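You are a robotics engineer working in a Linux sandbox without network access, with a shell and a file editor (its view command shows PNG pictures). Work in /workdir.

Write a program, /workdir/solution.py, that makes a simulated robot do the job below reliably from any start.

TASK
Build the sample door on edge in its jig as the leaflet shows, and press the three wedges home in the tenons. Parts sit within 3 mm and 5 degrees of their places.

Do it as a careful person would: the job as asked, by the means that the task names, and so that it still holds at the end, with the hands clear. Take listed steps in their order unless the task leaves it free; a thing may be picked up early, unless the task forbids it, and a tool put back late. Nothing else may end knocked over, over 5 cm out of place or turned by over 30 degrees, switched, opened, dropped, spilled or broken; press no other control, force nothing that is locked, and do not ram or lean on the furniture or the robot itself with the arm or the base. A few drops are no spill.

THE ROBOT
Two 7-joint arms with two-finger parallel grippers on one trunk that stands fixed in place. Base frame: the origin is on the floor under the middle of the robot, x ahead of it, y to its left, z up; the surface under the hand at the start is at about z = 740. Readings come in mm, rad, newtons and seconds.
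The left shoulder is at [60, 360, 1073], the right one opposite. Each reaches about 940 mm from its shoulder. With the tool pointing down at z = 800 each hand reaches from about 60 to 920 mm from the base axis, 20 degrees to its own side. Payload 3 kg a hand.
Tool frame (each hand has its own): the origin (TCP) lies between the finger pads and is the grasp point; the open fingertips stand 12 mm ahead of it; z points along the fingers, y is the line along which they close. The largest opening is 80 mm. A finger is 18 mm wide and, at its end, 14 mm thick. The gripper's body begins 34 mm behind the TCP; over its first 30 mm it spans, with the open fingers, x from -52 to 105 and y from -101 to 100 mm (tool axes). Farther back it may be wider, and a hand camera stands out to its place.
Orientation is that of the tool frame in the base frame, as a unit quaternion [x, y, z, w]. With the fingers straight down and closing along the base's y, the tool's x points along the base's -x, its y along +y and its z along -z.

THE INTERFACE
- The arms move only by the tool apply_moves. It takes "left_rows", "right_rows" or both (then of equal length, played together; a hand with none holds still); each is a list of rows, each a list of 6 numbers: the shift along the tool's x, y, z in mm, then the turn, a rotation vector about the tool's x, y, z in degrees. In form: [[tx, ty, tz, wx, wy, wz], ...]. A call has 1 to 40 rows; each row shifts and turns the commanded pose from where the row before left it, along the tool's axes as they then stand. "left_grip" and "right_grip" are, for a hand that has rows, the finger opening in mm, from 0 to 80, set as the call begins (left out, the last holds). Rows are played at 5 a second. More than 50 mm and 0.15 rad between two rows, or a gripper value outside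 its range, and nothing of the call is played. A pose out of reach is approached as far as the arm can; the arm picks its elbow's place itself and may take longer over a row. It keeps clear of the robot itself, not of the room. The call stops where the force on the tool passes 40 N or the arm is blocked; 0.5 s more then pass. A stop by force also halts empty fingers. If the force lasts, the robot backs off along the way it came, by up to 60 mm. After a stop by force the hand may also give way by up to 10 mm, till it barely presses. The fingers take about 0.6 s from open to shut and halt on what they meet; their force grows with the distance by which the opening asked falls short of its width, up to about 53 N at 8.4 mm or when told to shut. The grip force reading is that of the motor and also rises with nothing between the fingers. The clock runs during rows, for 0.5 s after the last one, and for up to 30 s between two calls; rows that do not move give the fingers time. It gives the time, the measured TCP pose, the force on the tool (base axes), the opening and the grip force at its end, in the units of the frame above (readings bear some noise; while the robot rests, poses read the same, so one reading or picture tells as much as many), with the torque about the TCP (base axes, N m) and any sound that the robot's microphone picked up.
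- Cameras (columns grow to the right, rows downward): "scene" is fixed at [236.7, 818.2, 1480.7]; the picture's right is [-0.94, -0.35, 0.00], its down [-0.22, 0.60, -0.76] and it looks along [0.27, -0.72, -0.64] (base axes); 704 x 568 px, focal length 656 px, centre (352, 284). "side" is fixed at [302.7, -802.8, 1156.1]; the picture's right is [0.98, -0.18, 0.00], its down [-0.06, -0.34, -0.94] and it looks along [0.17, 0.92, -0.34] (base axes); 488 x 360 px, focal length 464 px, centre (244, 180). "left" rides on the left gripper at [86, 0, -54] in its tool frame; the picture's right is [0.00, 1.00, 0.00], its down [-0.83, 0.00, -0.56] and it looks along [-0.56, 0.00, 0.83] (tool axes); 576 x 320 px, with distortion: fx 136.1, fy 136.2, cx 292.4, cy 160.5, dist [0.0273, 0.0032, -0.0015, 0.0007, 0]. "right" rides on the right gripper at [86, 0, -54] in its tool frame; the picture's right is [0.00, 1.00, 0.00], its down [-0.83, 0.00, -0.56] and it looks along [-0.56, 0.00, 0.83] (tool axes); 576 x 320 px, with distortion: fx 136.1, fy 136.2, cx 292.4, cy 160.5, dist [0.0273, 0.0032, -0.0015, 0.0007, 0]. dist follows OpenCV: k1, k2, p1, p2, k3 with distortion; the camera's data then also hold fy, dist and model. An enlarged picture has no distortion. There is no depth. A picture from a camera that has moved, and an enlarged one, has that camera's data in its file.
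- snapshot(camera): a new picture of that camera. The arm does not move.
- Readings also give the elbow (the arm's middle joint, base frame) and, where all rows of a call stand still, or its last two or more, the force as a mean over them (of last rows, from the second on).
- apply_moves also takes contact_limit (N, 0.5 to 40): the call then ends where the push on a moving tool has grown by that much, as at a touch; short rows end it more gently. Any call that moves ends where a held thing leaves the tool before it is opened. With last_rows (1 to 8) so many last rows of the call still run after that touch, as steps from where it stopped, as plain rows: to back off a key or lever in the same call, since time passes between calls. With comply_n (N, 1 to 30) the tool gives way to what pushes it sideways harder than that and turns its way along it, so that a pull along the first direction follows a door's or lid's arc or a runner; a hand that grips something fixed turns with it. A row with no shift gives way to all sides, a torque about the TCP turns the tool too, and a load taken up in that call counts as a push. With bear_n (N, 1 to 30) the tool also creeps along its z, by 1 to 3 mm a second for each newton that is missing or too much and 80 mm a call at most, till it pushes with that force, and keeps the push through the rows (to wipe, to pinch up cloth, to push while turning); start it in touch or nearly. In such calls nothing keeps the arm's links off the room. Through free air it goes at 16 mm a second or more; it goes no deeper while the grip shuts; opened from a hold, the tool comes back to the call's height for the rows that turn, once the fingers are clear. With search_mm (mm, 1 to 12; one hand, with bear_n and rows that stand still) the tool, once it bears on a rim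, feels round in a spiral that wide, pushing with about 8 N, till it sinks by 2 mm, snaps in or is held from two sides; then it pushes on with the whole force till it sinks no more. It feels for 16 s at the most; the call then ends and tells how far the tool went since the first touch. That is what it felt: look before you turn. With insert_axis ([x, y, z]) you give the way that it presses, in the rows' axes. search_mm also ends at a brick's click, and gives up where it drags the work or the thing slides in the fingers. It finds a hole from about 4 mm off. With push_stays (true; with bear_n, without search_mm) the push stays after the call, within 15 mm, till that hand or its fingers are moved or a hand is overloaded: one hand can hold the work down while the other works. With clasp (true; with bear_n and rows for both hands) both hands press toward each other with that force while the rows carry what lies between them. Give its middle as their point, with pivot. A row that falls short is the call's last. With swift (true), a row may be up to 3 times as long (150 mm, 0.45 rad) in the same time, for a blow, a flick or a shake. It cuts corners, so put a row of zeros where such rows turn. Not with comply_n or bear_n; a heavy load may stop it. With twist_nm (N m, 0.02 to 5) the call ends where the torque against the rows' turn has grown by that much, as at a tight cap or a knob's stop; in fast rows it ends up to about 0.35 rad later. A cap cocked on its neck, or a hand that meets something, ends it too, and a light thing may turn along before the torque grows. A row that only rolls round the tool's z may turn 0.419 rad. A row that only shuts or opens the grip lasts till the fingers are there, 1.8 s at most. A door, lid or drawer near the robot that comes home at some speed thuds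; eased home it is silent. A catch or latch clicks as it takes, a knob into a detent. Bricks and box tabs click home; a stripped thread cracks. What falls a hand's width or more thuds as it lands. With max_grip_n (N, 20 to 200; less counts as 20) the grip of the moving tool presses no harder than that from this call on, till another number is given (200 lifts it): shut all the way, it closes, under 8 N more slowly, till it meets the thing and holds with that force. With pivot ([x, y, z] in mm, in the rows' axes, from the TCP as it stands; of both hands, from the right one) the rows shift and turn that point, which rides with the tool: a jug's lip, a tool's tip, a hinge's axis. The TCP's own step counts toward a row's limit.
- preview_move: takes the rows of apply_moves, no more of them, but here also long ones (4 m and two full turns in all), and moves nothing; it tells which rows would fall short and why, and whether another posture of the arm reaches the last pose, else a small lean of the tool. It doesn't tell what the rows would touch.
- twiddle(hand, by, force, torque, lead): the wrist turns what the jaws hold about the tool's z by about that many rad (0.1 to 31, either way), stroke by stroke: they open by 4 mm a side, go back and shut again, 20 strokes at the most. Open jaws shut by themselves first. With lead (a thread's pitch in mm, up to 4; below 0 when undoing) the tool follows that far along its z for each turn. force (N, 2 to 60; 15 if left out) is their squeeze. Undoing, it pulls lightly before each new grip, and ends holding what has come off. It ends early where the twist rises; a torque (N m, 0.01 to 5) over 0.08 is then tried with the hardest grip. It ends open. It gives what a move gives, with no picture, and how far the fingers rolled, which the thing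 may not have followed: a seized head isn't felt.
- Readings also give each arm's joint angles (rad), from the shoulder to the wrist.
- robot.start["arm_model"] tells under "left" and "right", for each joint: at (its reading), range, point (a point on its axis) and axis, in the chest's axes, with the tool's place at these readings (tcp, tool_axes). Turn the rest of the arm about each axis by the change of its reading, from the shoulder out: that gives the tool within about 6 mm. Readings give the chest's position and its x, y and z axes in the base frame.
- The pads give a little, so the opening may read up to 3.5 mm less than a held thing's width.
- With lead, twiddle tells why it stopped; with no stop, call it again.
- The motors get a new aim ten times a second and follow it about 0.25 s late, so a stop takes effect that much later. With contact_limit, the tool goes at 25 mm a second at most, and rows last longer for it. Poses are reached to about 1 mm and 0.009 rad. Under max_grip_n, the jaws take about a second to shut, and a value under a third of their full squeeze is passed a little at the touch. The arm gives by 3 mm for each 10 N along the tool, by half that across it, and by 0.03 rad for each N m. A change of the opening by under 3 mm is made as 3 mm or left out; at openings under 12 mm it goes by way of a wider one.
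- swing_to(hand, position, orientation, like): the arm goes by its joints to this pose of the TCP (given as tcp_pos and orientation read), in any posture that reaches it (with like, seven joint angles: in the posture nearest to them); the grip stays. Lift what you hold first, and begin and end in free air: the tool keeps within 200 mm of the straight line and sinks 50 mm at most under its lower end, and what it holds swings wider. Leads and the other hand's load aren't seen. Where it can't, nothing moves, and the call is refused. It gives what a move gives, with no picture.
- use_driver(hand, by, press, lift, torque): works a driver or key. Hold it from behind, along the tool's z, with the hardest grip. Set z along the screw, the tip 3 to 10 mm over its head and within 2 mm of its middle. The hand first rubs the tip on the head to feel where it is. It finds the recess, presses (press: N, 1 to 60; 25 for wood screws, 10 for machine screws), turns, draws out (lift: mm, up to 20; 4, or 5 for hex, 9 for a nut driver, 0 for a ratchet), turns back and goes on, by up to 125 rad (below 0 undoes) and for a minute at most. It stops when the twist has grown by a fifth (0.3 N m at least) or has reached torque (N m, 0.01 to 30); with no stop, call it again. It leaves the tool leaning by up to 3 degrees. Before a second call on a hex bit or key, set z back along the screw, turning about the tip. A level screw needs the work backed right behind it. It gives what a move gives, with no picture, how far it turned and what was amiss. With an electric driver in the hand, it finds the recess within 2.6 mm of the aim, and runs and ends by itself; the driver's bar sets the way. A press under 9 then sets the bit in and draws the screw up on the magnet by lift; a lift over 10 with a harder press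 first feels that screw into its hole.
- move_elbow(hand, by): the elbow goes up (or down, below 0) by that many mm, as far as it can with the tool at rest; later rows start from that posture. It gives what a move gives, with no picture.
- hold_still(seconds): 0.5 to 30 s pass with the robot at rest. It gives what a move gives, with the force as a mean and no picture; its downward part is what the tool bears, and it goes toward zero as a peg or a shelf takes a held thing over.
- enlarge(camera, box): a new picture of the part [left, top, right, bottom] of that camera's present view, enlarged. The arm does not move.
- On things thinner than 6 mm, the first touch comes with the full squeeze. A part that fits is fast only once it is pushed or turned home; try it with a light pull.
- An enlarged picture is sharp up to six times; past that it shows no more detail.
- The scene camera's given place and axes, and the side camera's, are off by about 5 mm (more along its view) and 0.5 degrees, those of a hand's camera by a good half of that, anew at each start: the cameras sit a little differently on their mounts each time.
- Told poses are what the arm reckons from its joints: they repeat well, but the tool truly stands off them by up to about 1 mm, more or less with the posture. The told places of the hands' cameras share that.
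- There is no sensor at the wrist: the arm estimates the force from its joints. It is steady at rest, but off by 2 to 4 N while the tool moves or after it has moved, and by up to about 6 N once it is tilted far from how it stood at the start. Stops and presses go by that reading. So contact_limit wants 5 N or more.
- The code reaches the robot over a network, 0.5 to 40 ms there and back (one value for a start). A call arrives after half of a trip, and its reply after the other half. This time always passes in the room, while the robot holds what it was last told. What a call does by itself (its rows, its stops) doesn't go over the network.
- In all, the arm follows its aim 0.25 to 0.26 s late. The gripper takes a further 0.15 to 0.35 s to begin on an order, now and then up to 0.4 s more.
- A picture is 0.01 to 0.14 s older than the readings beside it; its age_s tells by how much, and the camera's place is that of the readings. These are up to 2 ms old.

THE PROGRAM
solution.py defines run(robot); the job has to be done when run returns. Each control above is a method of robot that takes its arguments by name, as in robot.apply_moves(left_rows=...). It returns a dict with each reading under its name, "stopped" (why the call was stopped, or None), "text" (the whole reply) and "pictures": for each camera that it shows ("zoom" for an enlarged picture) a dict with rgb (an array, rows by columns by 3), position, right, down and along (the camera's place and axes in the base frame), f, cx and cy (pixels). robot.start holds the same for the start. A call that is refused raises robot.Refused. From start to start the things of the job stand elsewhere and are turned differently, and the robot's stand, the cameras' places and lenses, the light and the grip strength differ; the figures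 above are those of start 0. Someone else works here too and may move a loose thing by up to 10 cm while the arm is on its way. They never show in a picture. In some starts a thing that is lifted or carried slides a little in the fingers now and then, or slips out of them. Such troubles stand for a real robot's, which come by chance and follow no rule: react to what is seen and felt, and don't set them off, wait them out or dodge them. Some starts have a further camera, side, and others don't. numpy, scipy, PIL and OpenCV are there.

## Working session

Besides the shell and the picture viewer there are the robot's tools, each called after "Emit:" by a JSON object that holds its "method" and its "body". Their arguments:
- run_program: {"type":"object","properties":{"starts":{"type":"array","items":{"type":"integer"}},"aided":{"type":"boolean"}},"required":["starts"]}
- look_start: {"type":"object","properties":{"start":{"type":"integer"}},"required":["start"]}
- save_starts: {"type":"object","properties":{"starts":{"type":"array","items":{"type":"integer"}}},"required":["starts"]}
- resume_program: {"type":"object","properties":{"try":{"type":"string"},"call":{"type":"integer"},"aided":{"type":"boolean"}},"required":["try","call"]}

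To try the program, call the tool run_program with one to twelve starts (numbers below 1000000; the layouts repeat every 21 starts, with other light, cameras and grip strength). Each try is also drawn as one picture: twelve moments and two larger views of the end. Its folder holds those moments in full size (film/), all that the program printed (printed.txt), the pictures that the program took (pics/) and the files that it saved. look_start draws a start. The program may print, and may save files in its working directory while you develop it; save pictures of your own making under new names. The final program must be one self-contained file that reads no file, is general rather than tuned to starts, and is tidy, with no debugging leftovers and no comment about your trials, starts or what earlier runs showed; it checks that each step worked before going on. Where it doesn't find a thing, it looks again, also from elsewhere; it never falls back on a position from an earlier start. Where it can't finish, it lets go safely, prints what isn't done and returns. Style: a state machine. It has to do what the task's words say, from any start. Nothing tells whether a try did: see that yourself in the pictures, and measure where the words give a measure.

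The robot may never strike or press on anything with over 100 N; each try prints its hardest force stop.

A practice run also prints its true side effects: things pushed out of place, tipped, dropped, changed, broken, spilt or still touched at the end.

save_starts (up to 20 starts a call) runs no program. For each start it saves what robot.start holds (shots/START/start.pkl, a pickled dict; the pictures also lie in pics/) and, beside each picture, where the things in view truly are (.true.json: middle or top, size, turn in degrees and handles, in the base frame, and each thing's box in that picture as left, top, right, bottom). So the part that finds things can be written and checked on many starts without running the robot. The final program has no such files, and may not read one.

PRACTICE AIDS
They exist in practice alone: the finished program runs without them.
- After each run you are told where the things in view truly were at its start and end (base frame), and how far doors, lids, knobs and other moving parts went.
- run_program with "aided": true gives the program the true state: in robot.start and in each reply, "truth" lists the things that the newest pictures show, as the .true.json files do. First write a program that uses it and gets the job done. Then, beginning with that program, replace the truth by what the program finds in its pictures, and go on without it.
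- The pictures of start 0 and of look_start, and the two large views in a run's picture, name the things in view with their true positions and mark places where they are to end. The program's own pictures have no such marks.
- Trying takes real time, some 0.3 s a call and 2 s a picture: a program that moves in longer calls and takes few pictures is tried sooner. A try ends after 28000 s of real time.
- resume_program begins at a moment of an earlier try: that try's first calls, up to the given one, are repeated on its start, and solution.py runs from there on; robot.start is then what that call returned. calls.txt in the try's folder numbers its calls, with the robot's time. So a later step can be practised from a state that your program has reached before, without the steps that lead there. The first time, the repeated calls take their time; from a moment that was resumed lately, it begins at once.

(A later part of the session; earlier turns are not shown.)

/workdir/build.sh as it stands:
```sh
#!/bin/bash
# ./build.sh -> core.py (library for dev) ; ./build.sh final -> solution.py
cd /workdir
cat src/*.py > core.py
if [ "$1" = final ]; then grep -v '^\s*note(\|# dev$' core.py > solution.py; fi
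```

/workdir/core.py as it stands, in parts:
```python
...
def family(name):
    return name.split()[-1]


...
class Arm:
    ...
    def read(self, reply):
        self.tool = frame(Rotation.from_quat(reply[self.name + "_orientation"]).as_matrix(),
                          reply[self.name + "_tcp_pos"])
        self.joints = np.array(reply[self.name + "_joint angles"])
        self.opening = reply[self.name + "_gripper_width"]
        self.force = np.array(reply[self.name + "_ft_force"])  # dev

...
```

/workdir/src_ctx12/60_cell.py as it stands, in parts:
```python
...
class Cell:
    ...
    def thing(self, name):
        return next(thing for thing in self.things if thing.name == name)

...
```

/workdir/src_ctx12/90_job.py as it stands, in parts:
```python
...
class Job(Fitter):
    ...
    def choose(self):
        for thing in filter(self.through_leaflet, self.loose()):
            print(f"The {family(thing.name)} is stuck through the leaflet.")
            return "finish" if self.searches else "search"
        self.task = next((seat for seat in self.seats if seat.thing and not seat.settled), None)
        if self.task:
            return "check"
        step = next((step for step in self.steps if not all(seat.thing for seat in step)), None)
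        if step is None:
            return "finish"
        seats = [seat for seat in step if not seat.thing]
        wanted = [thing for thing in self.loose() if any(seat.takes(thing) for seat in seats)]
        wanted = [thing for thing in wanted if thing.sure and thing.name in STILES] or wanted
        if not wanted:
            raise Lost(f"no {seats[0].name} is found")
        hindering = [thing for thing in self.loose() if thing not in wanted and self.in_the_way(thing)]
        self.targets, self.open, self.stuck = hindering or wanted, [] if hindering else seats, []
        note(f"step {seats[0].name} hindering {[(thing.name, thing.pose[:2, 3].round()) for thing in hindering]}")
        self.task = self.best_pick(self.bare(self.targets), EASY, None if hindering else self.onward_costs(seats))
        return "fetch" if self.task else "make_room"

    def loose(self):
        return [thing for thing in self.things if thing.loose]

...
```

```bash
cd /workdir && grep -n "^\[6[4-9]\]\|^\[7[7-9]\]\|^\[80\]" runs/051_start111/log.txt | cut -c1-400; ls runs/051_start111/st | head -20; sed -n 330,383p src/70_hands.py; cat src/40_arm.py
```

```text
0000.pkl
0057.pkl
0057make_room.pkl
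0057slide.pkl
0070.pkl
0070make_room.pkl
0070slide.pkl
0083.pkl
0083fetch.pkl
0099.pkl
0099fit_in.pkl
0110.pkl
0116.pkl
0116fetch.pkl
0127.pkl
0154.pkl
0154fit_in.pkl
0166.pkl
0171.pkl
0171fetch.pkl
        ease = self.ease(poses, self.easy_grasps(Thing(thing.name, thing.shape, flat)), obstacles)
        sizes = np.array([np.dot(apart(pose, flat), (1, 1.5)) for pose in poses])
        gain = (ease - ease[-1] - sizes / 25 + len(thing.attempts) * self.chance.random(len(poses)))[:-1]
        return moves[np.argsort(-gain)[:(gain > 0).sum()]]

    def presses(self, arm, thing):
        """The best tool poses, in a lying part's frame, with the fingertips on its back; their openings and costs."""
        box, along = thing.boxes()[0], unit(thing.pose[:3, :3] @ thing.shape.length_axis * (1, 1, 0) + 1e-6 * X)
        axes = np.column_stack([np.cross(along, -Z), along, -Z])
        width, length, _ = np.abs(axes.T @ box[6:].reshape(3, 3)) @ box[3:6]
        spread = np.clip(2 * length - 45, 0, 75)
        hands = [(spread, 0, 0), (spread, 0, 180), *itertools.product([0], (0, -0.5, 0.5), range(0, 360, 30))]
        tools, openings, costs = map(np.array, zip(*[
            (frame(axes, box[:3]) @ shift(x * width, y * length) @ turn(Z, yaw) @ fingertips(tilt),
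             opening, (tilt / 40) ** 2 + abs(x) + 3 * abs(y) + 2 * (opening < spread))
            for (opening, y, yaw), x, tilt in itertools.product(hands, (0, -0.7, 0.7), range(-30, 31, 15))]))
        hand, room, heights = hand_boxes(openings), self.room_for(arm, [thing]), np.zeros(len(tools))
        while (sunk := least_gaps(moved_boxes(tools, hand[:, :len(FINGERS)]), box[None], 1) < -0.5).any():
            tools, heights = raised(tools, 1.0 * sunk), heights + sunk
        costs += (heights.max() - heights) / 3      # on a slope the fingertips would slip off
        costs += thing.attempts.count(arm.name) * (0.5 + self.chance.random(len(costs)))
        for above in (raised(tools, STAND_OFF), raised(tools, 25), tools):
            costs[least_gaps(moved_boxes(above, hand), room, 5) < 2] = np.inf
        costs[least_gaps(moved_boxes(tools, hand[:, len(FINGERS):]), thing.boxes(), 5) < 2] = np.inf
        costs = arm.reach_costs(tools, costs, room)
        best = np.argsort(costs)[:min(40, np.isfinite(costs).sum())]
        return inverse(thing.pose) @ tools[best], openings[best], costs[best]

    def plan_drag(self, thing, needed):
        """A way to slide a part, by the fingertips on its back, to where a grasp costs no more than needed."""
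        pose, flat, tried = thing.pose, laid_flat(thing), []
        if needed <= EASY and (apart(pose, flat)[1] > 8 or abs(pose[2, :3] @ thing.shape.length_axis) > 0.1):
            return None
        presses = {arm: found for arm in self.arms if len((found := self.presses(arm, thing))[0])}
        for move in self.slides(thing)[:400] if presses else ():
            goal, options = move @ pose, []
            if len(tried) > 7 or any(sum(apart(goal, other)) < 14 for other in tried):
                continue
            for arm, (tools, openings, costs) in presses.items():
                room = self.room_for(arm, [thing])
                gaps = [least_gaps(moved_boxes(step @ tools, hand_boxes(openings)), room, 5)
                        for step in between(pose, goal, 25, 10, 2)]
                costs = arm.reach_costs(goal @ tools, np.where(np.min(gaps, axis=0) > 3, costs, np.inf), room)
                options.append((costs.min(), arm, tools[costs.argmin()], openings[costs.argmin()]))
            cost, arm, press, opening = min(options, key=first)
            if np.isfinite(cost):
                tried.append(goal)
                thing.pose = move @ flat
                pick, thing.pose = self.plan_pick(thing), pose
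                if (pick.cost if pick else np.inf) <= needed:
                    note(f"drag {thing.name} by {(goal - pose)[:3, 3]} {apart(goal, pose)[1]:.0f} deg {arm.name} cost {cost:.1f} opening {opening} at {(pose @ press)[:3, 3]} z {(pose @ press)[:3, 2]} then {pick and pick.cost}")
                    return arm, thing, press, opening, goal
        return None


# ---------------------------------------------------------------- arms

DOWN = frame(np.diag([-1.0, 1.0, -1.0]))
READY = np.array([0.0, 0.0, 0.0, 2.1, 0.0, 1.0, 0.0])


class Trouble(Exception):
    """A step did not go as planned."""


class Lost(Trouble):
    """A thing is not where it was thought to be."""


def rotation_errors(wanted, actual):
    return Rotation.from_matrix(wanted @ actual.transpose(0, 2, 1)).as_rotvec()


class Arm:
    """One arm: its kinematics, its latest readings and what it holds."""

    def __init__(self, name, start):
        self.name, self.side = name, 1 if name == "left" else -1
        model = start["arm_model"][name]
        chest = frame(np.transpose(start["chest axes"]), start["chest position"])
        self.zero, (self.low, self.high) = np.array(model["at"]), np.transpose(model["range"])
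        self.pivots, self.axes = moved(chest, model["point"]), unit(model["axis"]) @ chest[:3, :3].T
        self.tool_zero = chest @ frame(Rotation.from_matrix(np.transpose(model["tool_axes"])).as_matrix(),
                                       model["tcp"])
        self.read(start)
        picture = start["pictures"][name]
        axes = Rotation.from_matrix(np.column_stack([picture["right"], picture["down"], picture["along"]]))
        self.mount = inverse(frame(self.tool_zero[:3, :3], self.tool[:3, 3])) @ frame(
            axes.as_matrix(), picture["position"])
        self.camera = Camera(name, picture)
        self.rest = shift(300, 450 * self.side, BENCH_HEIGHT + 390) @ DOWN
        self.rest_joints = self.postures(self.rest)[0]
        self.held, self.grip = None, None       # the held thing and its pose in the tool frame

    def read(self, reply):
        self.tool = frame(Rotation.from_quat(reply[self.name + "_orientation"]).as_matrix(),
                          reply[self.name + "_tcp_pos"])
        self.joints = np.array(reply[self.name + "_joint angles"])
        self.opening = reply[self.name + "_gripper_width"]
        self.force = np.array(reply[self.name + "_ft_force"])  # dev

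    def forward(self, joints):
        """For rows of joint angles: tool poses, and each joint's pivot and axis."""
        joints = np.atleast_2d(joints)
        axes, place = np.eye(3)[None], np.zeros((1, 3))
        pivots, directions = np.empty((2, len(joints), 7, 3))
        for i, (pivot, axis) in enumerate(zip(self.pivots, self.axes)):
            pivots[:, i], directions[:, i] = axes @ pivot + place, axes @ axis
            angle, cross = (joints[:, i] - self.zero[i])[:, None, None], np.cross(np.eye(3), axis)
            axes = axes @ (np.eye(3) + np.sin(angle) * cross + (1 - np.cos(angle)) * (cross @ cross))
            place = pivots[:, i] - axes @ pivot
        tools = np.tile(np.eye(4), (len(joints), 1, 1))
        tools[:, :3, :3], tools[:, :3, 3] = axes @ self.tool_zero[:3, :3], axes @ self.tool_zero[:3, 3] + place
        return tools, pivots, directions

    def solve(self, tools, joints, rounds=25):
        """Joint angles for the tool poses, from the given ones on, and which poses were reached."""
        tools = np.reshape(tools, (-1, 4, 4))
        joints = np.array(np.broadcast_to(joints, (len(tools), 7)))
        for count in range(rounds + 1):
            now, pivots, axes = self.forward(joints)
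            error = np.hstack([(tools[:, :3, 3] - now[:, :3, 3]) / 300,
                               rotation_errors(tools[:, :3, :3], now[:, :3, :3])])
            size = np.linalg.norm(error, axis=1, keepdims=True)
            if count == rounds:
                return joints, size[:, 0] < 0.004
            rates = np.concatenate([np.cross(axes, now[:, None, :3, 3] - pivots) / 300, axes], axis=2)
            ease = (READY - joints) * (0.15, 0, 0.15, 0, 0.05, 0, 0) * (count < rounds - 4)
            rest = error * np.minimum(1, 0.6 / np.maximum(size, 1e-9)) - (ease[:, None] @ rates)[:, 0]
            square = rates.transpose(0, 2, 1) @ rates + 0.004 * np.eye(6)
            joints = np.clip(joints + ease + (rates @ np.linalg.solve(square, rest[..., None]))[..., 0],
                             self.low, self.high)

    def postures(self, tools):
        """An easy posture for each tool pose and its strain, which is infinite out of reach."""
        tools = np.reshape(tools, (-1, 4, 4))
        seeds = np.tile(READY, (len(tools), 1))
        wrist = tools[:, :3, 3] - 200 * tools[:, :3, 2] - self.pivots[0]
        seeds[:, 0] = np.arctan2(wrist[:, 1], wrist[:, 0]) * np.sign(self.axes[0, 2])
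        now, _, axes = self.forward(seeds)
        spin = Rotation.from_matrix(tools[:, :3, :3] @ now[:, :3, :3].transpose(0, 2, 1)).as_quat()
        roll = 2 * np.arctan2((spin[:, :3] * axes[:, 6]).sum(1), spin[:, 3])
        middle = (self.low[6] + self.high[6]) / 2
        seeds[:, 6] = np.clip((roll - middle + np.pi) % (2 * np.pi) - np.pi + middle, self.low[6], self.high[6])
        joints, reached = self.solve(tools, seeds)
        return joints, np.where(reached, self.strain(joints), np.inf)

    def reach_costs(self, tools, costs, obstacles):
        """The costs with the strain of each pose added; infinite out of reach or where a link is blocked."""
        costs, free = np.array(costs, float), np.flatnonzero(np.isfinite(costs))
        if len(free):
            joints, strain = self.postures(tools[free])
            costs[free] += np.where(least_gaps(self.link_boxes(joints)[:, 1:], obstacles) > 5, strain, np.inf)
        return costs

    def strain(self, joints):
        """Grows as joints near their ends or the elbow nears the stretch."""
        room = np.minimum(joints - self.low, self.high - joints)
        room[:, 3] = np.minimum(room[:, 3], joints[:, 3] - 0.55)
        cost = (np.maximum(0.5 - room, 0) ** 2).sum(1) * 12 + 0.15 * joints[:, 4] ** 2
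        return np.where(room.min(1) > 0.1, cost, np.inf)

    def link_boxes(self, joints):
        """For rows of joint angles, boxes round the upper arm, the forearm and the wrist."""
        shoulder, elbow, wrist = self.forward(joints)[1][:, [0, 3, 4]].transpose(1, 0, 2)
        along = unit(wrist - elbow)
        return np.stack([rod_box(shoulder, elbow, 70), rod_box(elbow - 60 * along, wrist - 150 * along, 70),
                         rod_box(wrist - 150 * along, wrist + 55 * along, 72)], 1)

    def boxes(self, tool=None, joints=None):
        """Boxes round the whole arm, as it stands or in the given posture."""
        tool, joints = (self.tool, self.joints) if tool is None else (tool, joints)
        return np.vstack([moved_boxes(tool, hand_boxes(self.opening)), self.link_boxes(joints)[0], self.base_box()])

    def base_box(self):
        return rod_box(self.pivots[0] - 340 * Z, self.pivots[0] + 70 * Z, 95)

    def gaps(self, tools, obstacles, opening=None, load=None, joints=None):
        """For each tool pose, the least gap from the obstacles to the hand, its load and (with joints) the links."""
        tools = np.reshape(tools, (-1, 4, 4))
        sets = [moved_boxes(tools, hand_boxes(self.opening if opening is None else opening))]
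        if load is not None:
            sets.append(moved_boxes(tools, load))
        if joints is not None:
            sets.append(self.link_boxes(joints)[:, 1:])
        return least_gaps(np.concatenate(sets, 1), obstacles)

    def resting(self):
        return apart(self.tool, self.rest)[0] < 10

    def load(self):
        return None if self.held is None else self.held.boxes(self.grip)

    def plain_detours(self, ends):
        """Lists of postures to go by between two postures: none, then higher ones, then random ones."""
        yield []
        tools = self.forward(ends)[0]
        for height, back in itertools.product((0, 50, 110, 180), (0, 80, 160)):
            lifted = [shift(-back, 0, tools[:, 2, 3].max() + height - tool[2, 3]) @ tool for tool in tools]
            joints, reached = self.solve(lifted, ends)
            yield from (joints[pick] for pick in ([0], [1], [0, 1]) if reached[pick].all())
        chance = np.random.default_rng(0)
        yield from (ends + chance.normal(0, spread, (2, 7)) for spread in np.linspace(0.15, 0.5, 80))

    def winding_detours(self, goal, path):
        """Ever longer chains of random postures, for getting out of a corner."""
        chance, chains = np.random.default_rng(0), [[self.joints]]
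        for _ in range(600):
            chain = chains[int(len(chains) * chance.random() ** 0.5)]
            step = chain[-1] + 0.1 * (goal - chain[-1]) + chance.normal(0, 0.15, 7)
            if path([chain[-1], step]) is not None:
                chains.append(chain + [step])
                yield chains[-1][1:]

    def routes(self, goal, obstacles, winding=False):
        """Paths of tool poses that lead to the goal posture clear of the obstacles, the plainest first."""

        def gaps(joints):
            return np.column_stack([self.gaps(self.forward(joints)[0], obstacles, None, self.load()),
                                    least_gaps(self.link_boxes(joints)[:, 1:], obstacles)])

        def path(stops):
            stops = np.clip(stops, self.low, self.high)
            joints = np.vstack([np.linspace(a, b, 2 + int(self.travel(a, b) / 12))[1:]
                                for a, b in zip(stops, stops[1:])])
            away = np.maximum(np.abs(joints - self.joints).max(1, keepdims=True) - 0.08, 0)
            least = np.minimum(needed, at_start + 100 * away)
            free = all((gaps(joints[k::3]) >= least[k::3]).all() for k in range(min(3, len(joints))))
            return self.forward(joints)[0] if free else None

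        ends = np.array([self.joints, goal])
        at_start, at_goal = gaps(ends)
        needed = np.clip(0.85 * np.minimum(at_start, at_goal), 0.3, (15, 10))
        if (at_goal >= needed).all():
            for via in itertools.chain(self.plain_detours(ends), self.winding_detours(goal, path) if winding else ()):
                if (tools := path([self.joints, *via, goal])) is not None:
                    yield tools

    def travel(self, a, b):
        """Roughly how far the hand's corners move between two postures."""
        tools = self.forward(np.linspace(a, b, 5))[0]
        return sum(max(d, 3.5 * angle) for d, angle in map(apart, tools, tools[1:]))
```

```bash
cd /workdir; ls runs | tail -80 | tr '\n' ' '
```

```text
008_start3 008_start4 009_start12 010_start12 011_start12 012_start12 013_start12 014_start12 015_start12 016_start12 017_start12 018_start0 018_start13 018_start5 019_start0 020_start0 021_start0 022_start0 023_start0 023_start4 023_start5 024_start0 025_start0 026_start0 027_start0 028_start0 029_start22 029_start23 029_start24 029_start27 030_start24 031_start33 032_start28 032_start30 032_start31 033_start30 034_start31 035_start29 035_start32 035_start35 035_start36 036_start32 037_start37 037_start38 037_start39 037_start40 038_start40 039_start40 040_start40 041_start34 041_start42 041_start43 041_start54 042_start55 042_start56 042_start57 042_start63 043_start46 043_start47 043_start48 043_start50 044_start49 044_start51 044_start68 044_start71 045_start71 046_start71 047_start71 048_start71 049_start68 050_start107 050_start108 050_start109 050_start116 050_start122 051_start111 051_start115 051_start121 051_start123 051_start124 
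```

```bash
cd /workdir && python - <<'E'
import re
p='src/90_job.py'
s=open(p).read()
old='''        for thing in filter(self.through_leaflet, self.loose()):
            print(f"The {family(thing.name)} is stuck through the leaflet.")
            return "finish" if self.searches else "search"
'''
new='''        if any(map(self.through_leaflet, self.loose())):
            if not self.searches:
                return "search"
            print("A part is stuck through the leaflet and cannot be taken without carrying the leaflet off.")
            return "finish"
'''
assert old in s
open(p,'w').write(s.replace(old,new))
E
./build.sh final && python -m py_compile solution.py && wc solution.py && grep -n "note\b\|# dev\|import\|open(" solution.py; cat src/00_head.py; cat src/60_cell.py
```

```text
  2577  16328 137207 solution.py
10:import functools
11:import itertools
13:import cv2
14:import numpy as np
15:from scipy import ndimage
16:from scipy.spatial import ConvexHull
17:from scipy.spatial.transform import Rotation
"""Build the sample door on edge in its jig and press the three wedges home.

The parts are known solids.  They are found by carving a voxel volume out of hand-camera
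pictures and are then placed exactly by fitting their edges.  A state machine follows the
leaflet: hinge stile, three rails, red, white and red boards, lock stile, wedges.

Units are mm and rad unless a name says degrees.  Poses are 4 x 4 matrices; a twist is a
shift followed by a rotation vector.
"""
import functools
import itertools

import cv2
import numpy as np
from scipy import ndimage
from scipy.spatial import ConvexHull
from scipy.spatial.transform import Rotation


# ---------------------------------------------------------------- the robot in its workplace

STATIONS = ({"left": (((-230, 90, 330), (-30, 40)), ((80, 380, 310), (60, 200)), ((-200, 430, 330), (-20, 330))),
             "right": (((-20, -40, 350), (20, -20)), ((60, -300, 320), (20, -60)), ((-220, -330, 330), (-60, -200)))},
            {"left": (((90, 100, 340), (60, 0)), ((-60, 280, 330), (0, 300)), ((160, 450, 340), (150, 330))),
             "right": (((-250, -120, 330), (-80, 0)), ((110, -150, 350), (70, -60)), ((-40, -430, 330), (0, -300)))})


class Cell:
    """The robot, the things round it and the plain means to move and look among them."""

    def __init__(self, robot):
        self.robot, self.sounds, self.chance = robot, "", np.random.default_rng(0)
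        self.arms = [Arm(name, robot.start) for name in ("left", "right")]
        self.bench, self.things = None, []
        self.latest = None      # the part that a hand last went for

    def other(self, arm):
        return self.arms[arm is self.arms[0]]

    def take(self, reply):
        self.sounds += str(reply.get("heard", ""))
        for arm in self.arms:
            arm.read(reply)
            if arm.held:
                arm.held.pose = arm.tool @ arm.grip
        return reply["stopped"]

    def room(self, skip=()):
        """Boxes round the furniture and round all things but the skipped and the held ones."""
        if self.bench is None:
            return np.array([as_box(block(0, 1500, -1500, 1500, 0, BENCH_HEIGHT + 60))])
        held = [arm.held for arm in self.arms]
        return np.vstack([moved_boxes(self.bench, SURROUNDINGS)]
                         + [thing.boxes() for thing in self.things if thing not in skip and thing not in held])

    def room_for(self, arm, skip=()):
        """What the arm has to keep clear of once the other one rests."""
        other = self.other(arm)
        resting = grown(other.boxes(raised(other.rest, -50), other.rest_joints), 20)
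        return np.vstack([self.room(skip), resting, arm.base_box()])

    def obstacles(self, arm, skip=()):
        other = self.other(arm)
        load = [other.held.boxes()] if other.held and other.held not in (*skip, arm.held) else []
        return np.vstack([self.room(skip), other.boxes(), arm.base_box(), *load])

    # -- moving

    @staticmethod
    def rows(poses):
        twists = [to_twist(inverse(a) @ b) for a, b in zip(poses, poses[1:])]
        return [[*map(float, twist[:3]), *map(float, np.degrees(twist[3:]))] for twist in twists]

    def follow(self, arm, poses, **options):
        """Take the tool through the poses.  Returns why it stopped, or None."""
        rows = self.rows([arm.tool, *poses])
        for k in range(0, len(rows), 40):
            stopped = self.take(self.robot.apply_moves(**{arm.name + "_rows": rows[k:k + 40]}, **options))
            for holder in self.arms:
                if holder.held and (holder.opening < 3 or holder is arm and "left the tool" in str(stopped)):
                    thing, holder.held = holder.held, None
                    raise Lost(f"the {thing.name} has left the fingers")
            if stopped:
                return stopped
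        return None

    def straight(self, arm, tool, step=20.0, **options):
        return self.follow(arm, between(arm.tool, tool, step, step / 4), **options)

    def set_grip(self, arm, opening, **options):
        return self.follow(arm, [arm.tool], **{arm.name + "_grip": float(opening)}, **options)

    def way_to(self, arm, tool, joints):
        """Poses that lead round all obstacles to the tool pose and that the arm says it can follow, or None."""
        for path in itertools.islice(arm.routes(joints, self.obstacles(arm), tool is arm.rest), 8):
            poses = [arm.tool]
            for pose, following in zip(path, path[1:]):
                distance, angle = apart(poses[-1], following)
                if distance > (30 if arm.held else 42) or angle > 7.5 or len(poses) == 1:
                    poses += between(poses[-1], pose, 45, 8)
            poses += between(poses[-1], tool, 15, 4)
            rows = self.rows([poses[i] for i in np.linspace(0, len(poses) - 1, min(len(poses), 41)).astype(int)])
            text = self.robot.preview_move(**{arm.name + "_rows": rows})["text"]
            if "every row is in reach" in text:
                return poses[1:]
            note(f"preview {arm.name} {len(poses)} {text[:250]}")
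        return None

    def try_travel(self, arm, tool):
        """Go to a pose in free air.  False if the hand does not get there.

        If need be, the other arm is sent away, or an empty hand goes by its resting place.
        """
        joints, strain = arm.postures(tool)
        if not np.isfinite(strain[0]):
            return False
        poses, other = self.way_to(arm, tool, joints[0]), self.other(arm)
        if poses is None and tool is not arm.rest:
            helps = not other.held and next(arm.routes(joints[0], self.room_for(arm)), None) is not None
            if helps and self.park(other):
                poses = self.way_to(arm, tool, joints[0])
            if poses is None and not arm.held and not arm.resting() and self.try_travel(arm, arm.rest):
                poses = self.way_to(arm, tool, joints[0])
        if poses is None:
            note(f"no way for {arm.name}")
            return False
        stopped = self.follow(arm, poses)
        if stopped:
            raise Trouble(f"the {arm.name} hand was stopped on its way: {stopped}")
        distance, angle = apart(arm.tool, tool)
        note(f"travel {arm.name} left {distance:.1f} {angle:.1f} joints {arm.joints} planned {joints[0]}", quiet=distance < 8 and angle < 3)
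        if distance > 8 or angle > 3:
            return False
        sunk = -np.diff(arm.forward([joints[0], arm.joints])[1][:, 3, 2])[0]
        if sunk > 20:
            self.take(self.robot.move_elbow(hand=arm.name, by=float(sunk)))
            note(f"elbow {arm.name} up {sunk:.0f} joints {arm.joints} planned {joints[0]}", quiet=True)
        if distance > 1.5 or angle > 0.6:
            self.straight(arm, tool)
        return True

    def travel(self, arm, tool):
        if not self.try_travel(arm, tool):
            raise Trouble(f"the {arm.name} hand does not get to its next place")

    def park(self, arm):
        """Send an arm to its resting place.  False if it is there already."""
        if arm.resting():
            return False
        if not self.try_travel(arm, arm.rest):
            self.try_travel(self.other(arm), self.other(arm).rest)
            self.travel(arm, arm.rest)
        return True

    # -- looking

    def shoot(self, arm, points, fineness, most=4):
        """Enlarged pictures that cover the points at about that many mm a pixel."""
        camera = arm.camera
        local = moved(inverse(arm.tool @ arm.mount @ camera.pose), points)
        pixels = camera.pixels(local)
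        inside = (local[:, 2] > 25) & (pixels > 0).all(1) & (pixels < camera.size * (1, 0.9)).all(1)
        if not inside.any():
            return []
        pixels, depth = pixels[inside], np.median(local[inside, 2])
        low, high = pixels.min(0) - 4, pixels.max(0) + 4
        zoom = np.clip(depth / camera.lens[0, 0] / fineness, 1, 6)
        while True:
            counts = np.ceil((high - low) * zoom / camera.size - 0.02).astype(int)
            cells = np.unique(((pixels - low) / (high - low) * counts).astype(int), axis=0)
            if len(cells) <= most:
                break
            zoom *= 0.93
        half = camera.size / np.clip((camera.size * counts / (high - low)).min(), 1, 6) / 2
        blockers = np.vstack([moved_boxes(arm.tool, hand_boxes(arm.opening - 1.5)), self.other(arm).boxes()])
        blockers = np.delete(blockers, [11, 12], 0)     # the camera itself and its stalk
        station, views = Posed(), []
        for cell in cells:
            middle = np.clip(low + (cell + 0.5) * (high - low) / counts, half, camera.size - half)
            box = np.rint([*(middle - half), *(middle + half)]).astype(int).tolist()
            picture = self.robot.enlarge(camera=arm.name, box=box)["pictures"]["zoom"]
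            views.append(View(picture, arm.tool @ arm.mount, camera, station, blockers))
        return views

    def viewpoints(self, arm, target, eyes):
        """Tool poses with the camera at one of the eyes and the target well in its picture, and their costs."""
        turns = np.array([(turn(Z, yaw) @ turn(Y, pitch) @ turn(X, roll) @ DOWN)[:3, :3] for yaw, pitch, roll
                          in itertools.product(range(0, 360, 20), (-30, -15, 0, 15, 30), (-20, 0, 20))])
        tools, costs = [], []
        for eye, cost in eyes:
            sight = (target - eye) @ (turns @ arm.mount[:3, :3])
            across, down = (sight[:, :2] / np.maximum(sight[:, 2:], 1)).T
            for i in np.flatnonzero((np.abs(across) < 0.7) & (down > -0.7) & (down < 0.05)):
                tools.append(frame(turns[i], eye - turns[i] @ arm.mount[:3, 3]))
                costs.append(cost + across[i] ** 2 + 2 * (down[i] + 0.3) ** 2 + 2 * (1 + turns[i, 2, 2]))
        return np.array(tools).reshape(-1, 4, 4), np.array(costs)

    def aim(self, arm, target, eyes, wanted=None):
        """Bring the camera to the best of the eyes, [(place, cost)], from which it sees the wanted points."""
        tools, costs = self.viewpoints(arm, target, eyes)
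        if not len(tools):
            return False
        joints, strain = arm.postures(tools)
        costs = costs + strain + 0.25 * np.abs(joints - arm.joints).max(1)
        obstacles, hiding, ranked = self.obstacles(arm), self.other(arm).boxes(), []
        for i in np.argsort(costs)[:400]:
            if not np.isfinite(costs[i]) or len(ranked) > 2 and costs[i] > min(ranked)[0]:
                break
            if arm.gaps(tools[i], obstacles, None, arm.load(), joints[i])[0] > 22:
                hidden = 0.0
                if wanted is not None:
                    eye = (tools[i] @ arm.mount)[:3, 3]
                    boxes = np.vstack([hiding, moved_boxes(tools[i], hand_boxes(arm.opening)[:7])])
                    hidden = np.mean(rays_into_boxes(eye, unit(wanted - eye), boxes)
                                     < np.linalg.norm(wanted - eye, axis=1) - 3)
                ranked.append((costs[i] + 4 * hidden, i))
        return any(self.try_travel(arm, tools[i]) for _, i in sorted(ranked)[:3])

    def thing(self, name):
        return next(thing for thing in self.things if thing.name == name)

    def all_but(self, thing):
        return [other for other in self.things if other is not thing]

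    def area_points(self, area=WORK_AREA):
        low, high = area.min(0), area.max(0)
        return moved(self.bench, [(x, y, 15) for x in np.arange(low[0], high[0], 30)
                                  for y in np.arange(low[1], high[1], 30)])

    def first_look(self):
        """Find the bench, its fixtures and the leaflet from high above."""
        ground = np.array([(x, y, BENCH_HEIGHT) for x in range(250, 1151, 50) for y in range(-650, 651, 50)])
        for arm in self.arms:
            self.straight(arm, raised(arm.tool, max(0, BENCH_HEIGHT + 400 - arm.tool[2, 3])), 35)
        views = []
        for x, y in ((470, 230), (560, 380), (380, 330)):
            for arm in self.arms:
                self.travel(arm, shift(x, y * arm.side, BENCH_HEIGHT + 400) @ turn(Y, -15) @ DOWN)
            for arm in self.arms:
                new = self.shoot(arm, ground, 1.8, 4)
                arm.camera.balance([view.rgb for view in new])
                views += new
            bench, match = find_bench(views)
            leaflet, leaflet_match = find_leaflet(views, bench)
            note(f"bench {match:.2f} {bench[:3, 3].round()} leaflet {leaflet_match:.2f} {leaflet[:3, 3].round()}")
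            if match > 0.4 and leaflet_match > 0.7:
                self.bench = bench
                self.things = [Thing(name, SHAPES[name], bench @ pose) for name, pose in FIXTURES.items()]
                self.things.append(Thing("leaflet", SHAPES["leaflet"], leaflet))
                return views
        raise Trouble("the jig was not found")

    def survey(self, stations, radius=430.0, scatter=0.0):
        """Pictures of the work area from near each arm's stations, given as eye and target on the bench."""
        views, area = [], self.area_points()
        for arm in [arm for arm in self.arms if arm.name in stations]:
            self.park(self.other(arm))
            for eye, target in stations[arm.name]:
                eye, target = moved(self.bench, [eye, (*target, 0)]) + self.chance.normal(0, scatter, 3) * (1, 1, 0)
                eyes = [(eye + (dx, 0, dz), (abs(dx) + dz) / 100) for dx in (0, -70, 70, -140) for dz in (0, 70)]
                if self.aim(arm, target, eyes):
                    middle = target + (eye - target) * radius / 860
                    near = np.linalg.norm((area - middle)[:, :2], axis=1) < radius
                    views += self.shoot(arm, area[near], radius / 430)
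        return views

    def look_round(self, place, scatter):
        """Closer pictures of the bench round a place."""
        x, y, _ = moved(inverse(self.bench), place)
        eyes = [((x + dx, y + dy, 250), (x, y)) for dx, dy in ((-130, 0), (30, -120), (30, 120))]
        return self.survey({"left" if place[1] > 0 else "right": eyes}, 180.0, scatter)

    def calibrate(self, views):
        """Fit the fixtures, the leaflet and the cameras' mounts to the views."""
        priors = {thing: (thing.pose, STANDING) for thing in self.things}
        priors.update({arm.camera: (np.eye(4), MOUNT_ERROR) for arm in self.arms})
        fit(views, self.things, {**priors, **station_priors(views)}, (), (9.0, 4.0, 1.5))
        self.bench = self.thing("jig").pose @ inverse(FIXTURES["jig"])

    def close_look(self, arm, things, middle, radius, fineness=0.3, most=3):
        """Pictures of as much of the things as lies within the radius of the middle."""
        points = np.vstack([moved(thing.pose, thing.shape.points) for thing in things])
        return self.shoot(arm, points[np.linalg.norm(points - middle, axis=1) < radius], fineness, most)

    def arm_error(self, views, references):
        """Maps true poses to the poses that the arm tells where it took the views."""
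        view = views[0]
        fit(views, references, {view.station: (np.eye(4), 2 * ARM_ERROR)}, self.things, (4.0, 2.0, 1.0))
        error = view.told @ view.camera.pose @ inverse(view.pose)
        view.station.pose = np.eye(4)
        return error
```

```bash
cd /workdir && cat src/80_door.py
```

```text
# ---------------------------------------------------------------- fitting the parts into the door

STILE_TOP = JIG_FLOOR + 2 * STILE_HALF
TENON_TOP = STILE_TOP - SHOULDER_LOW + RAIL_HALF
DOOR_TOP = STILE_TOP - SHOULDER_LOW + SHOULDER_HIGH + 2 * STILE_HALF
FRONT = 80.0    # parts come to the door from so far on its open side

# A part goes in tilted, so that one long edge of it dips under the rim, and is slid against the far
# wall before it is set upright.  Height of the rim over the bench, half width at that edge, tilt
# (degrees), where the edge starts and ends across the door, how deep it dips.
ENTRIES = {"hinge stile": (26.0, 11.0, 8.0, -2.5, 1.2, 3.3), "rail": (STILE_TOP, 4.5, 15.0, -2.3, 2.0, 2.5),
           "board": (TENON_TOP, 4.5, 0.0, 0.0, 0.0, 2.0), "lock stile": (TENON_TOP, SLOT, 20.0, 3.5, -2.0, 2.2),
           "wedge": (DOOR_TOP, 4.3, 15.0, -0.6, 1.6, 1.6)}


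class Seat:
    """A place in the door, in the jig's frame, and the thing that sits there."""

    def __init__(self, name, x, z, base=None, turned=False):
        self.name, self.base = name, base
        self.fill(None)
        self.place, self.spin = shift(x, 0, z), turn(Z, 180 * turned)
        self.entry = ENTRIES.get(name) or ENTRIES[family(name)]
        self.bottom = SHAPES[name].low[2]
        self.depth = self.entry[0] - z - self.bottom
        self.play = 0.7 if name == "hinge stile" else 1.3      # step along the door between attempts

    def fill(self, thing):
        self.thing, self.snapped, self.checks, self.settled = thing, False, 0, False

    def takes(self, thing):
        return thing.name == self.name if thing.sure else family(thing.name) == family(self.name)

    def pose(self, jig, across=0.0, height=0.0, tilt=0.0):
        """The seated pose, or one that is shifted and tilted about the leading edge."""
        door = self.base.thing.pose @ inverse(self.base.place) if self.base and self.base.thing else jig
        edge = shift(0, self.entry[1], self.bottom)
        return door @ self.place @ shift(0, across, height) @ edge @ turn(X, -tilt) @ inverse(edge) @ self.spin

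    def rise(self, jig, pose):
        """How far the higher end of a thing in that pose is above its place."""
        ends = np.outer((-1, 1), SHAPES[self.name].high * X)
        return (moved(pose, ends) - moved(self.pose(jig), ends))[:, 2].max()

    def hover(self, jig):
        """Over the rim; a stile waits to one side, where it does not hide the door from the camera."""
        return self.pose(jig, 30 if family(self.name) == "stile" else self.entry[3], self.depth + 12, self.entry[2])

    def way_in(self, jig):
        _, _, tilt, start, end, dip = self.entry
        steps = [(start, -12, tilt), (start, -4, tilt), (start, dip, tilt), (start, dip, tilt)]
        if tilt:
            steps += [((start + end) / 2, dip, tilt), (end, dip, tilt), (end, dip + 0.4, tilt)]
            steps += [(end, dip + 0.4 + 2 * t, tilt * (1 - t)) for t in np.linspace(0, 1, 7)[1:]]
            steps += [(end, dip + 3.5, 0), (0, dip + 3.5, 0)]
        poses = [self.pose(jig, across, self.depth - depth, angle) for across, depth, angle in steps]
        return self.end_first(poses) if self.name == "hinge stile" else poses

    def end_first(self, poses):
        """The way in with one end dipping first and sliding against its wall, for a pocket that has no lead-in."""
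        end = shift(SHAPES[self.name].high[0], 0, self.bottom)
        stages = [(k, -2.5, 1.3) for k in (0, 1, 2, 2)] + [(2, 1.6, pitch) for pitch in (1.3, 1.3, 0.6)]
        stages += [(k, 1.6 if k < 4 else 0.5, 0) for k in range(2, len(poses))]
        return [poses[k] @ shift(along) @ end @ turn(Y, pitch) @ inverse(end) for k, along, pitch in stages]


def leaflet_steps():
    """The seats, step by step as the leaflet shows them."""
    hinge = Seat("hinge stile", 0, JIG_FLOOR + STILE_HALF)
    lock, rail = Seat("lock stile", 0, DOOR_TOP - STILE_HALF, hinge), STILE_TOP - SHOULDER_LOW
    rails = [Seat("end rail", -PITCH, rail, hinge), Seat("lock rail", 0, rail, hinge),
             Seat("end rail", PITCH, rail, hinge, True)]
    boards = [[Seat(colour + " board", x, STILE_TOP - GROOVE + BOARD_HALF * (2 * row + 1), hinge)
               for x in (PITCH / 2, -PITCH / 2)] for row, colour in enumerate(("red", "white", "red"))]
    wedges = [Seat("wedge", x, TENON_TOP - FORK_DEPTH + WEDGE_HALF, lock) for x in (0, PITCH, -PITCH)]
    return [[hinge], rails, *boards, [lock], wedges]


class Fitter(Hands):
    def __init__(self, robot):
        super().__init__(robot)
        self.steps = leaflet_steps()
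        self.seats = [seat for step in self.steps for seat in step]

    @property
    def jig(self):
        return self.thing("jig").pose

    def built(self):
        return [seat.thing for seat in self.seats if seat.thing]

    def seat_costs(self, arm, seat, holds, widths):
        """For tool poses in the part's frame: the cost of fitting it so, which way round, how high to let go."""
        obstacles, symmetries = self.room_for(arm), SHAPES[seat.name].symmetries
        costs, drops = np.full((2, len(symmetries), len(holds)), np.inf)
        board = family(seat.name) == "board"
        heights, needed = ([135, 110, *range(84, -1, -6)], 4.0) if board else ([24, 12, 0], 1.0)
        for k, symmetry in enumerate(symmetries):
            tools = seat.pose(self.jig) @ symmetry @ holds
            left = np.flatnonzero((tools[:, 2, 2] < -0.45) & (tools[:, 2, 3] > seat.pose(self.jig)[2, 3] - 4)
                                  & ((widths < 20) | (not board)))
            if not len(left):
                continue
            hand, room = hand_boxes(widths[left] + 8), np.full(len(tools), -1.0)
            free = np.min([least_gaps(moved_boxes(pose @ symmetry @ holds[left], hand), obstacles, 5)
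                           for pose in (seat.hover(self.jig), seat.way_in(self.jig)[2])], axis=0) > 1
            for height in [h for h in heights if h < seat.depth]:
                gaps = least_gaps(moved_boxes(raised(tools[left[free]], height), hand[free]), obstacles, 5)
                free[free] = gaps > needed
                drops[k, left[free]], room[left[free]] = height, gaps[gaps > needed]
            cost = (3 * (1 + tools[:, 2, 2]) + 3 * np.abs(tools[:, :3, 1] @ self.jig[:3, 0]) + drops[k] / 25
                    + np.maximum(4 - room, 0) / 4)
            cost[drops[k] > (85 if board else 0)] = np.inf
            costs[k] = arm.reach_costs(raised(tools, np.minimum(drops[k], 100)), cost, obstacles)
        best, each = costs.argmin(0), np.arange(len(holds))
        return costs[best, each], best, drops[best, each]

    def fitting_costs(self, arm, seats, grasps):
        return np.min([self.seat_costs(arm, seat, grasps.holds, grasps.widths)[0] for seat in seats], axis=0)

    def seat_grasps(self, arm, name, seats):
        """The square grasps that let the arm fit the part into one of the seats, with all their costs."""
        grasps = grasps_of(name)
        costs = grasps.costs + self.fitting_costs(arm, seats, grasps)
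        if family(name) == "rail":
            costs += 1.5 * (grasps.widths > 10)
        return grasps[np.isfinite(costs)], costs[np.isfinite(costs)]

    def line_up(self, arm, seat):
        """Look at the held part and the door together.  Returns the arm's error there."""
        references, kind = [self.thing("jig"), *self.built()], family(seat.name)
        rim = moved(seat.pose(self.jig), (0, 0, seat.depth + seat.bottom))
        views = self.close_look(arm, [arm.held, *references], rim, 150 if kind == "stile" else 100, 0.25, 4)
        error = self.arm_error(views, references)
        if kind == "rail":
            views += self.close_look(arm, [arm.held], arm.tool[:3, 3], 50, 0.3, 1)
        self.measure_grip(arm, views)
        note(f"line_up {seat.name} {seat.place[0, 3]} {arm.name} error {to_twist(inverse(arm.tool) @ error @ arm.tool) * [1, 1, 1, 57, 57, 57]}", views=views, things=references)
        return error

    def snap_heard(self):
        return "snap" in self.sounds or "click" in self.sounds

    def enter(self, seat, thing):
        """Take the thing to be in its seat until a look shows otherwise."""
        seat.fill(thing)
        seat.snapped, thing.pose, thing.loose = self.snap_heard(), seat.pose(self.jig), False

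    def sink(self, arm, seat, goal, drop):
        """Lower the part that has entered its seat, and press a wedge.  True if it goes deep enough."""
        self.straight(arm, raised(goal, 0 if drop else -6), 5, contact_limit=18)
        note(f"  lowered drop {drop} at {to_twist(inverse(goal) @ arm.tool) * [1, 1, 1, 57, 57, 57]} force {arm.force}")
        short = arm.tool[2, 3] - goal[2, 3]
        if seat.name != "wedge":
            return short < 6
        if short < 10 and not self.snap_heard():
            self.follow(arm, [arm.tool] * 10, bear_n=30, insert_axis=(-arm.tool[2, :3]).tolist())
            note(f"  pressed at {to_twist(inverse(goal) @ arm.tool) * [1, 1, 1, 57, 57, 57]} force {arm.force}")
        return short < 10 or self.snap_heard()

    def insert(self, arm, seat):
        """Bring the held part into its seat and let it go.  False if the hold does not allow that."""
        thing, self.sounds = arm.held, ""
        self.park(self.other(arm))
        for attempt, along in enumerate((0.0, 0.0, 0.0, 1.0, -1.0, 2.0, -2.0)):
            costs, which, drops = self.seat_costs(arm, seat, inverse(arm.grip)[None], np.array([arm.opening]))
            if not np.isfinite(costs[0]):
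                return False
            symmetry, hover = thing.shape.symmetries[which[0]], seat.hover(self.jig)
            if attempt == 0 or apart(thing.pose, hover @ symmetry)[1] > 45:
                above = raised(hover, 35) @ symmetry @ inverse(arm.grip)
                if not (self.built() and self.try_travel(arm, offset(above, FRONT * self.jig[:3, 1]))):
                    self.travel(arm, above)
            self.straight(arm, hover @ symmetry @ inverse(arm.grip))
            before = arm.grip
            error = offset(self.line_up(arm, seat), self.jig[:3, 0] * along * seat.play)
            if max(apart(before, arm.grip)) > 4:
                continue
            hold = symmetry @ inverse(arm.grip)
            way = [error @ pose @ hold for pose in seat.way_in(self.jig)]
            stopped = self.follow(arm, between(arm.tool, way[0], 12, 3) + way[1:])
            note(f"  entered {attempt} {stopped} at {to_twist(inverse(way[-1] @ inverse(hold) @ inverse(symmetry)) @ arm.tool @ inverse(hold) @ inverse(symmetry)) * [1, 1, 1, 57, 57, 57]} force {arm.force}")
            if not stopped and self.sink(arm, seat, error @ seat.pose(self.jig, 0, drops[0]) @ hold, drops[0]):
                self.enter(seat, thing)
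                self.let_go(arm)
                return True
            if self.straight(arm, raised(arm.tool, way[0][2, 3] - arm.tool[2, 3]), 6):
                raise Trouble(f"the {thing.name} is stuck")
        thing.sure = thing.shape.colour != "wood"
        raise Trouble(f"the {thing.name} does not go in")

    def press_down(self, seat, pose):
        """Push the seat's thing, which is in that pose, down with the shut fingertips; a stile at its higher end."""
        shape, self.sounds = seat.thing.shape, ""
        spots = moved(pose, [(x, 0, shape.high[2]) for x in ((-95, 95) if family(seat.name) == "stile" else (0,))])
        tools = np.array([frame(self.jig[:3, :3], spots[spots[:, 2].argmax()]) @ turn(Z, yaw) @ DOWN
                          @ fingertips(tilt) for yaw in range(0, 360, 90) for tilt in (0, -15, 15)])
        options = []
        for arm in self.arms:
            room = self.room_for(arm, [seat.thing])
            costs = np.where(arm.gaps(raised(tools, -4), room, 0) > 1.5, 40 * (1 + tools[:, 2, 2]), np.inf)
            options += [(cost, arm, tool, room) for cost, tool in zip(arm.reach_costs(tools, costs, room), tools)]
        cost, arm, tool, room = min(options, key=first)
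        if np.isfinite(cost):
            above = raised(tool, self.jig[2, 3] + max(TENON_TOP + 55, tool[2, 3] - self.jig[2, 3] + 25) - tool[2, 3])
            way = np.array(between(raised(tool, 6), raised(tool, -seat.rise(self.jig, pose) - 14), 1.5, 1))
            self.park(self.other(arm))
            self.set_grip(arm, 0)
            self.travel(arm, above)
            if not self.straight(arm, way[0], 10):
                self.follow(arm, way[arm.gaps(way, room) > 0.5], contact_limit=36 if seat.name == "wedge" else 20)
            note(f"  press {seat.name} {arm.name} at {to_twist(inverse(tool) @ arm.tool) * [1, 1, 1, 57, 57, 57]} force {arm.force}")
            seat.snapped |= self.snap_heard()
            self.straight(arm, above, 12)

    def inspect(self, views, seat):
        """Whether the seat's thing is there (None if it is hidden), and its pose.  A new one may sit high."""
        thing, nominal, others = seat.thing, seat.pose(self.jig), self.all_but(seat.thing)
        value, pose, needed = 1.0, nominal, 0.42 if thing.shape.colour == "wood" else 0.3
        if not seat.settled:
            fits = [look_for(views, thing, [raised(nominal, height)], others, SEATED)
                    for height in np.arange(0, seat.depth, 4)]
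            value, pose = max(fits, key=lambda pair: pair[0] - min(apart(pair[1], nominal)[0], 8) / 150)
            pose = pose if value > needed else nominal
        share, count = coloured_share(views, Thing(thing.name, thing.shape, pose), others)
        note(f"{'check' if seat.settled and share > 0.7 else 'seen'} {seat.name} {seat.place[0, 3]} q {value:.2f} colour {share:.2f} {count} off {to_twist(inverse(nominal) @ pose) * [1, 1, 1, 57, 57, 57]}")
        return None if count < 5 else bool(share > 0.45 and value > needed), pose

    def view_door(self, arm, seat):
        """Pictures of the door's face from the robot's side that show the thing in this seat."""
        things = [self.thing("jig"), *self.built()]
        wanted = moved(seat.pose(self.jig), seat.thing.shape.lattice(0))
        middle = (wanted.mean(0) + np.mean([thing.pose[:3, 3] for thing in things], axis=0)) / 2
        eyes = [(middle + self.jig[:3, :3] @ (x * arm.side, y, z), abs(x) / 40 + abs(y - z - 10) / 70)
                for x in (0, 50, 110) for y, z in ((240, 160), (210, 200), (170, 240), (120, 280))]
        if not self.aim(arm, middle, eyes, wanted):
            return []
        views = self.close_look(arm, things, middle, 230, 0.45, 4)
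        fit(views, things[:2], station_priors(views), self.things, (3.0, 1.2))
        note("view_door", views=views, things=things)
        return views
```

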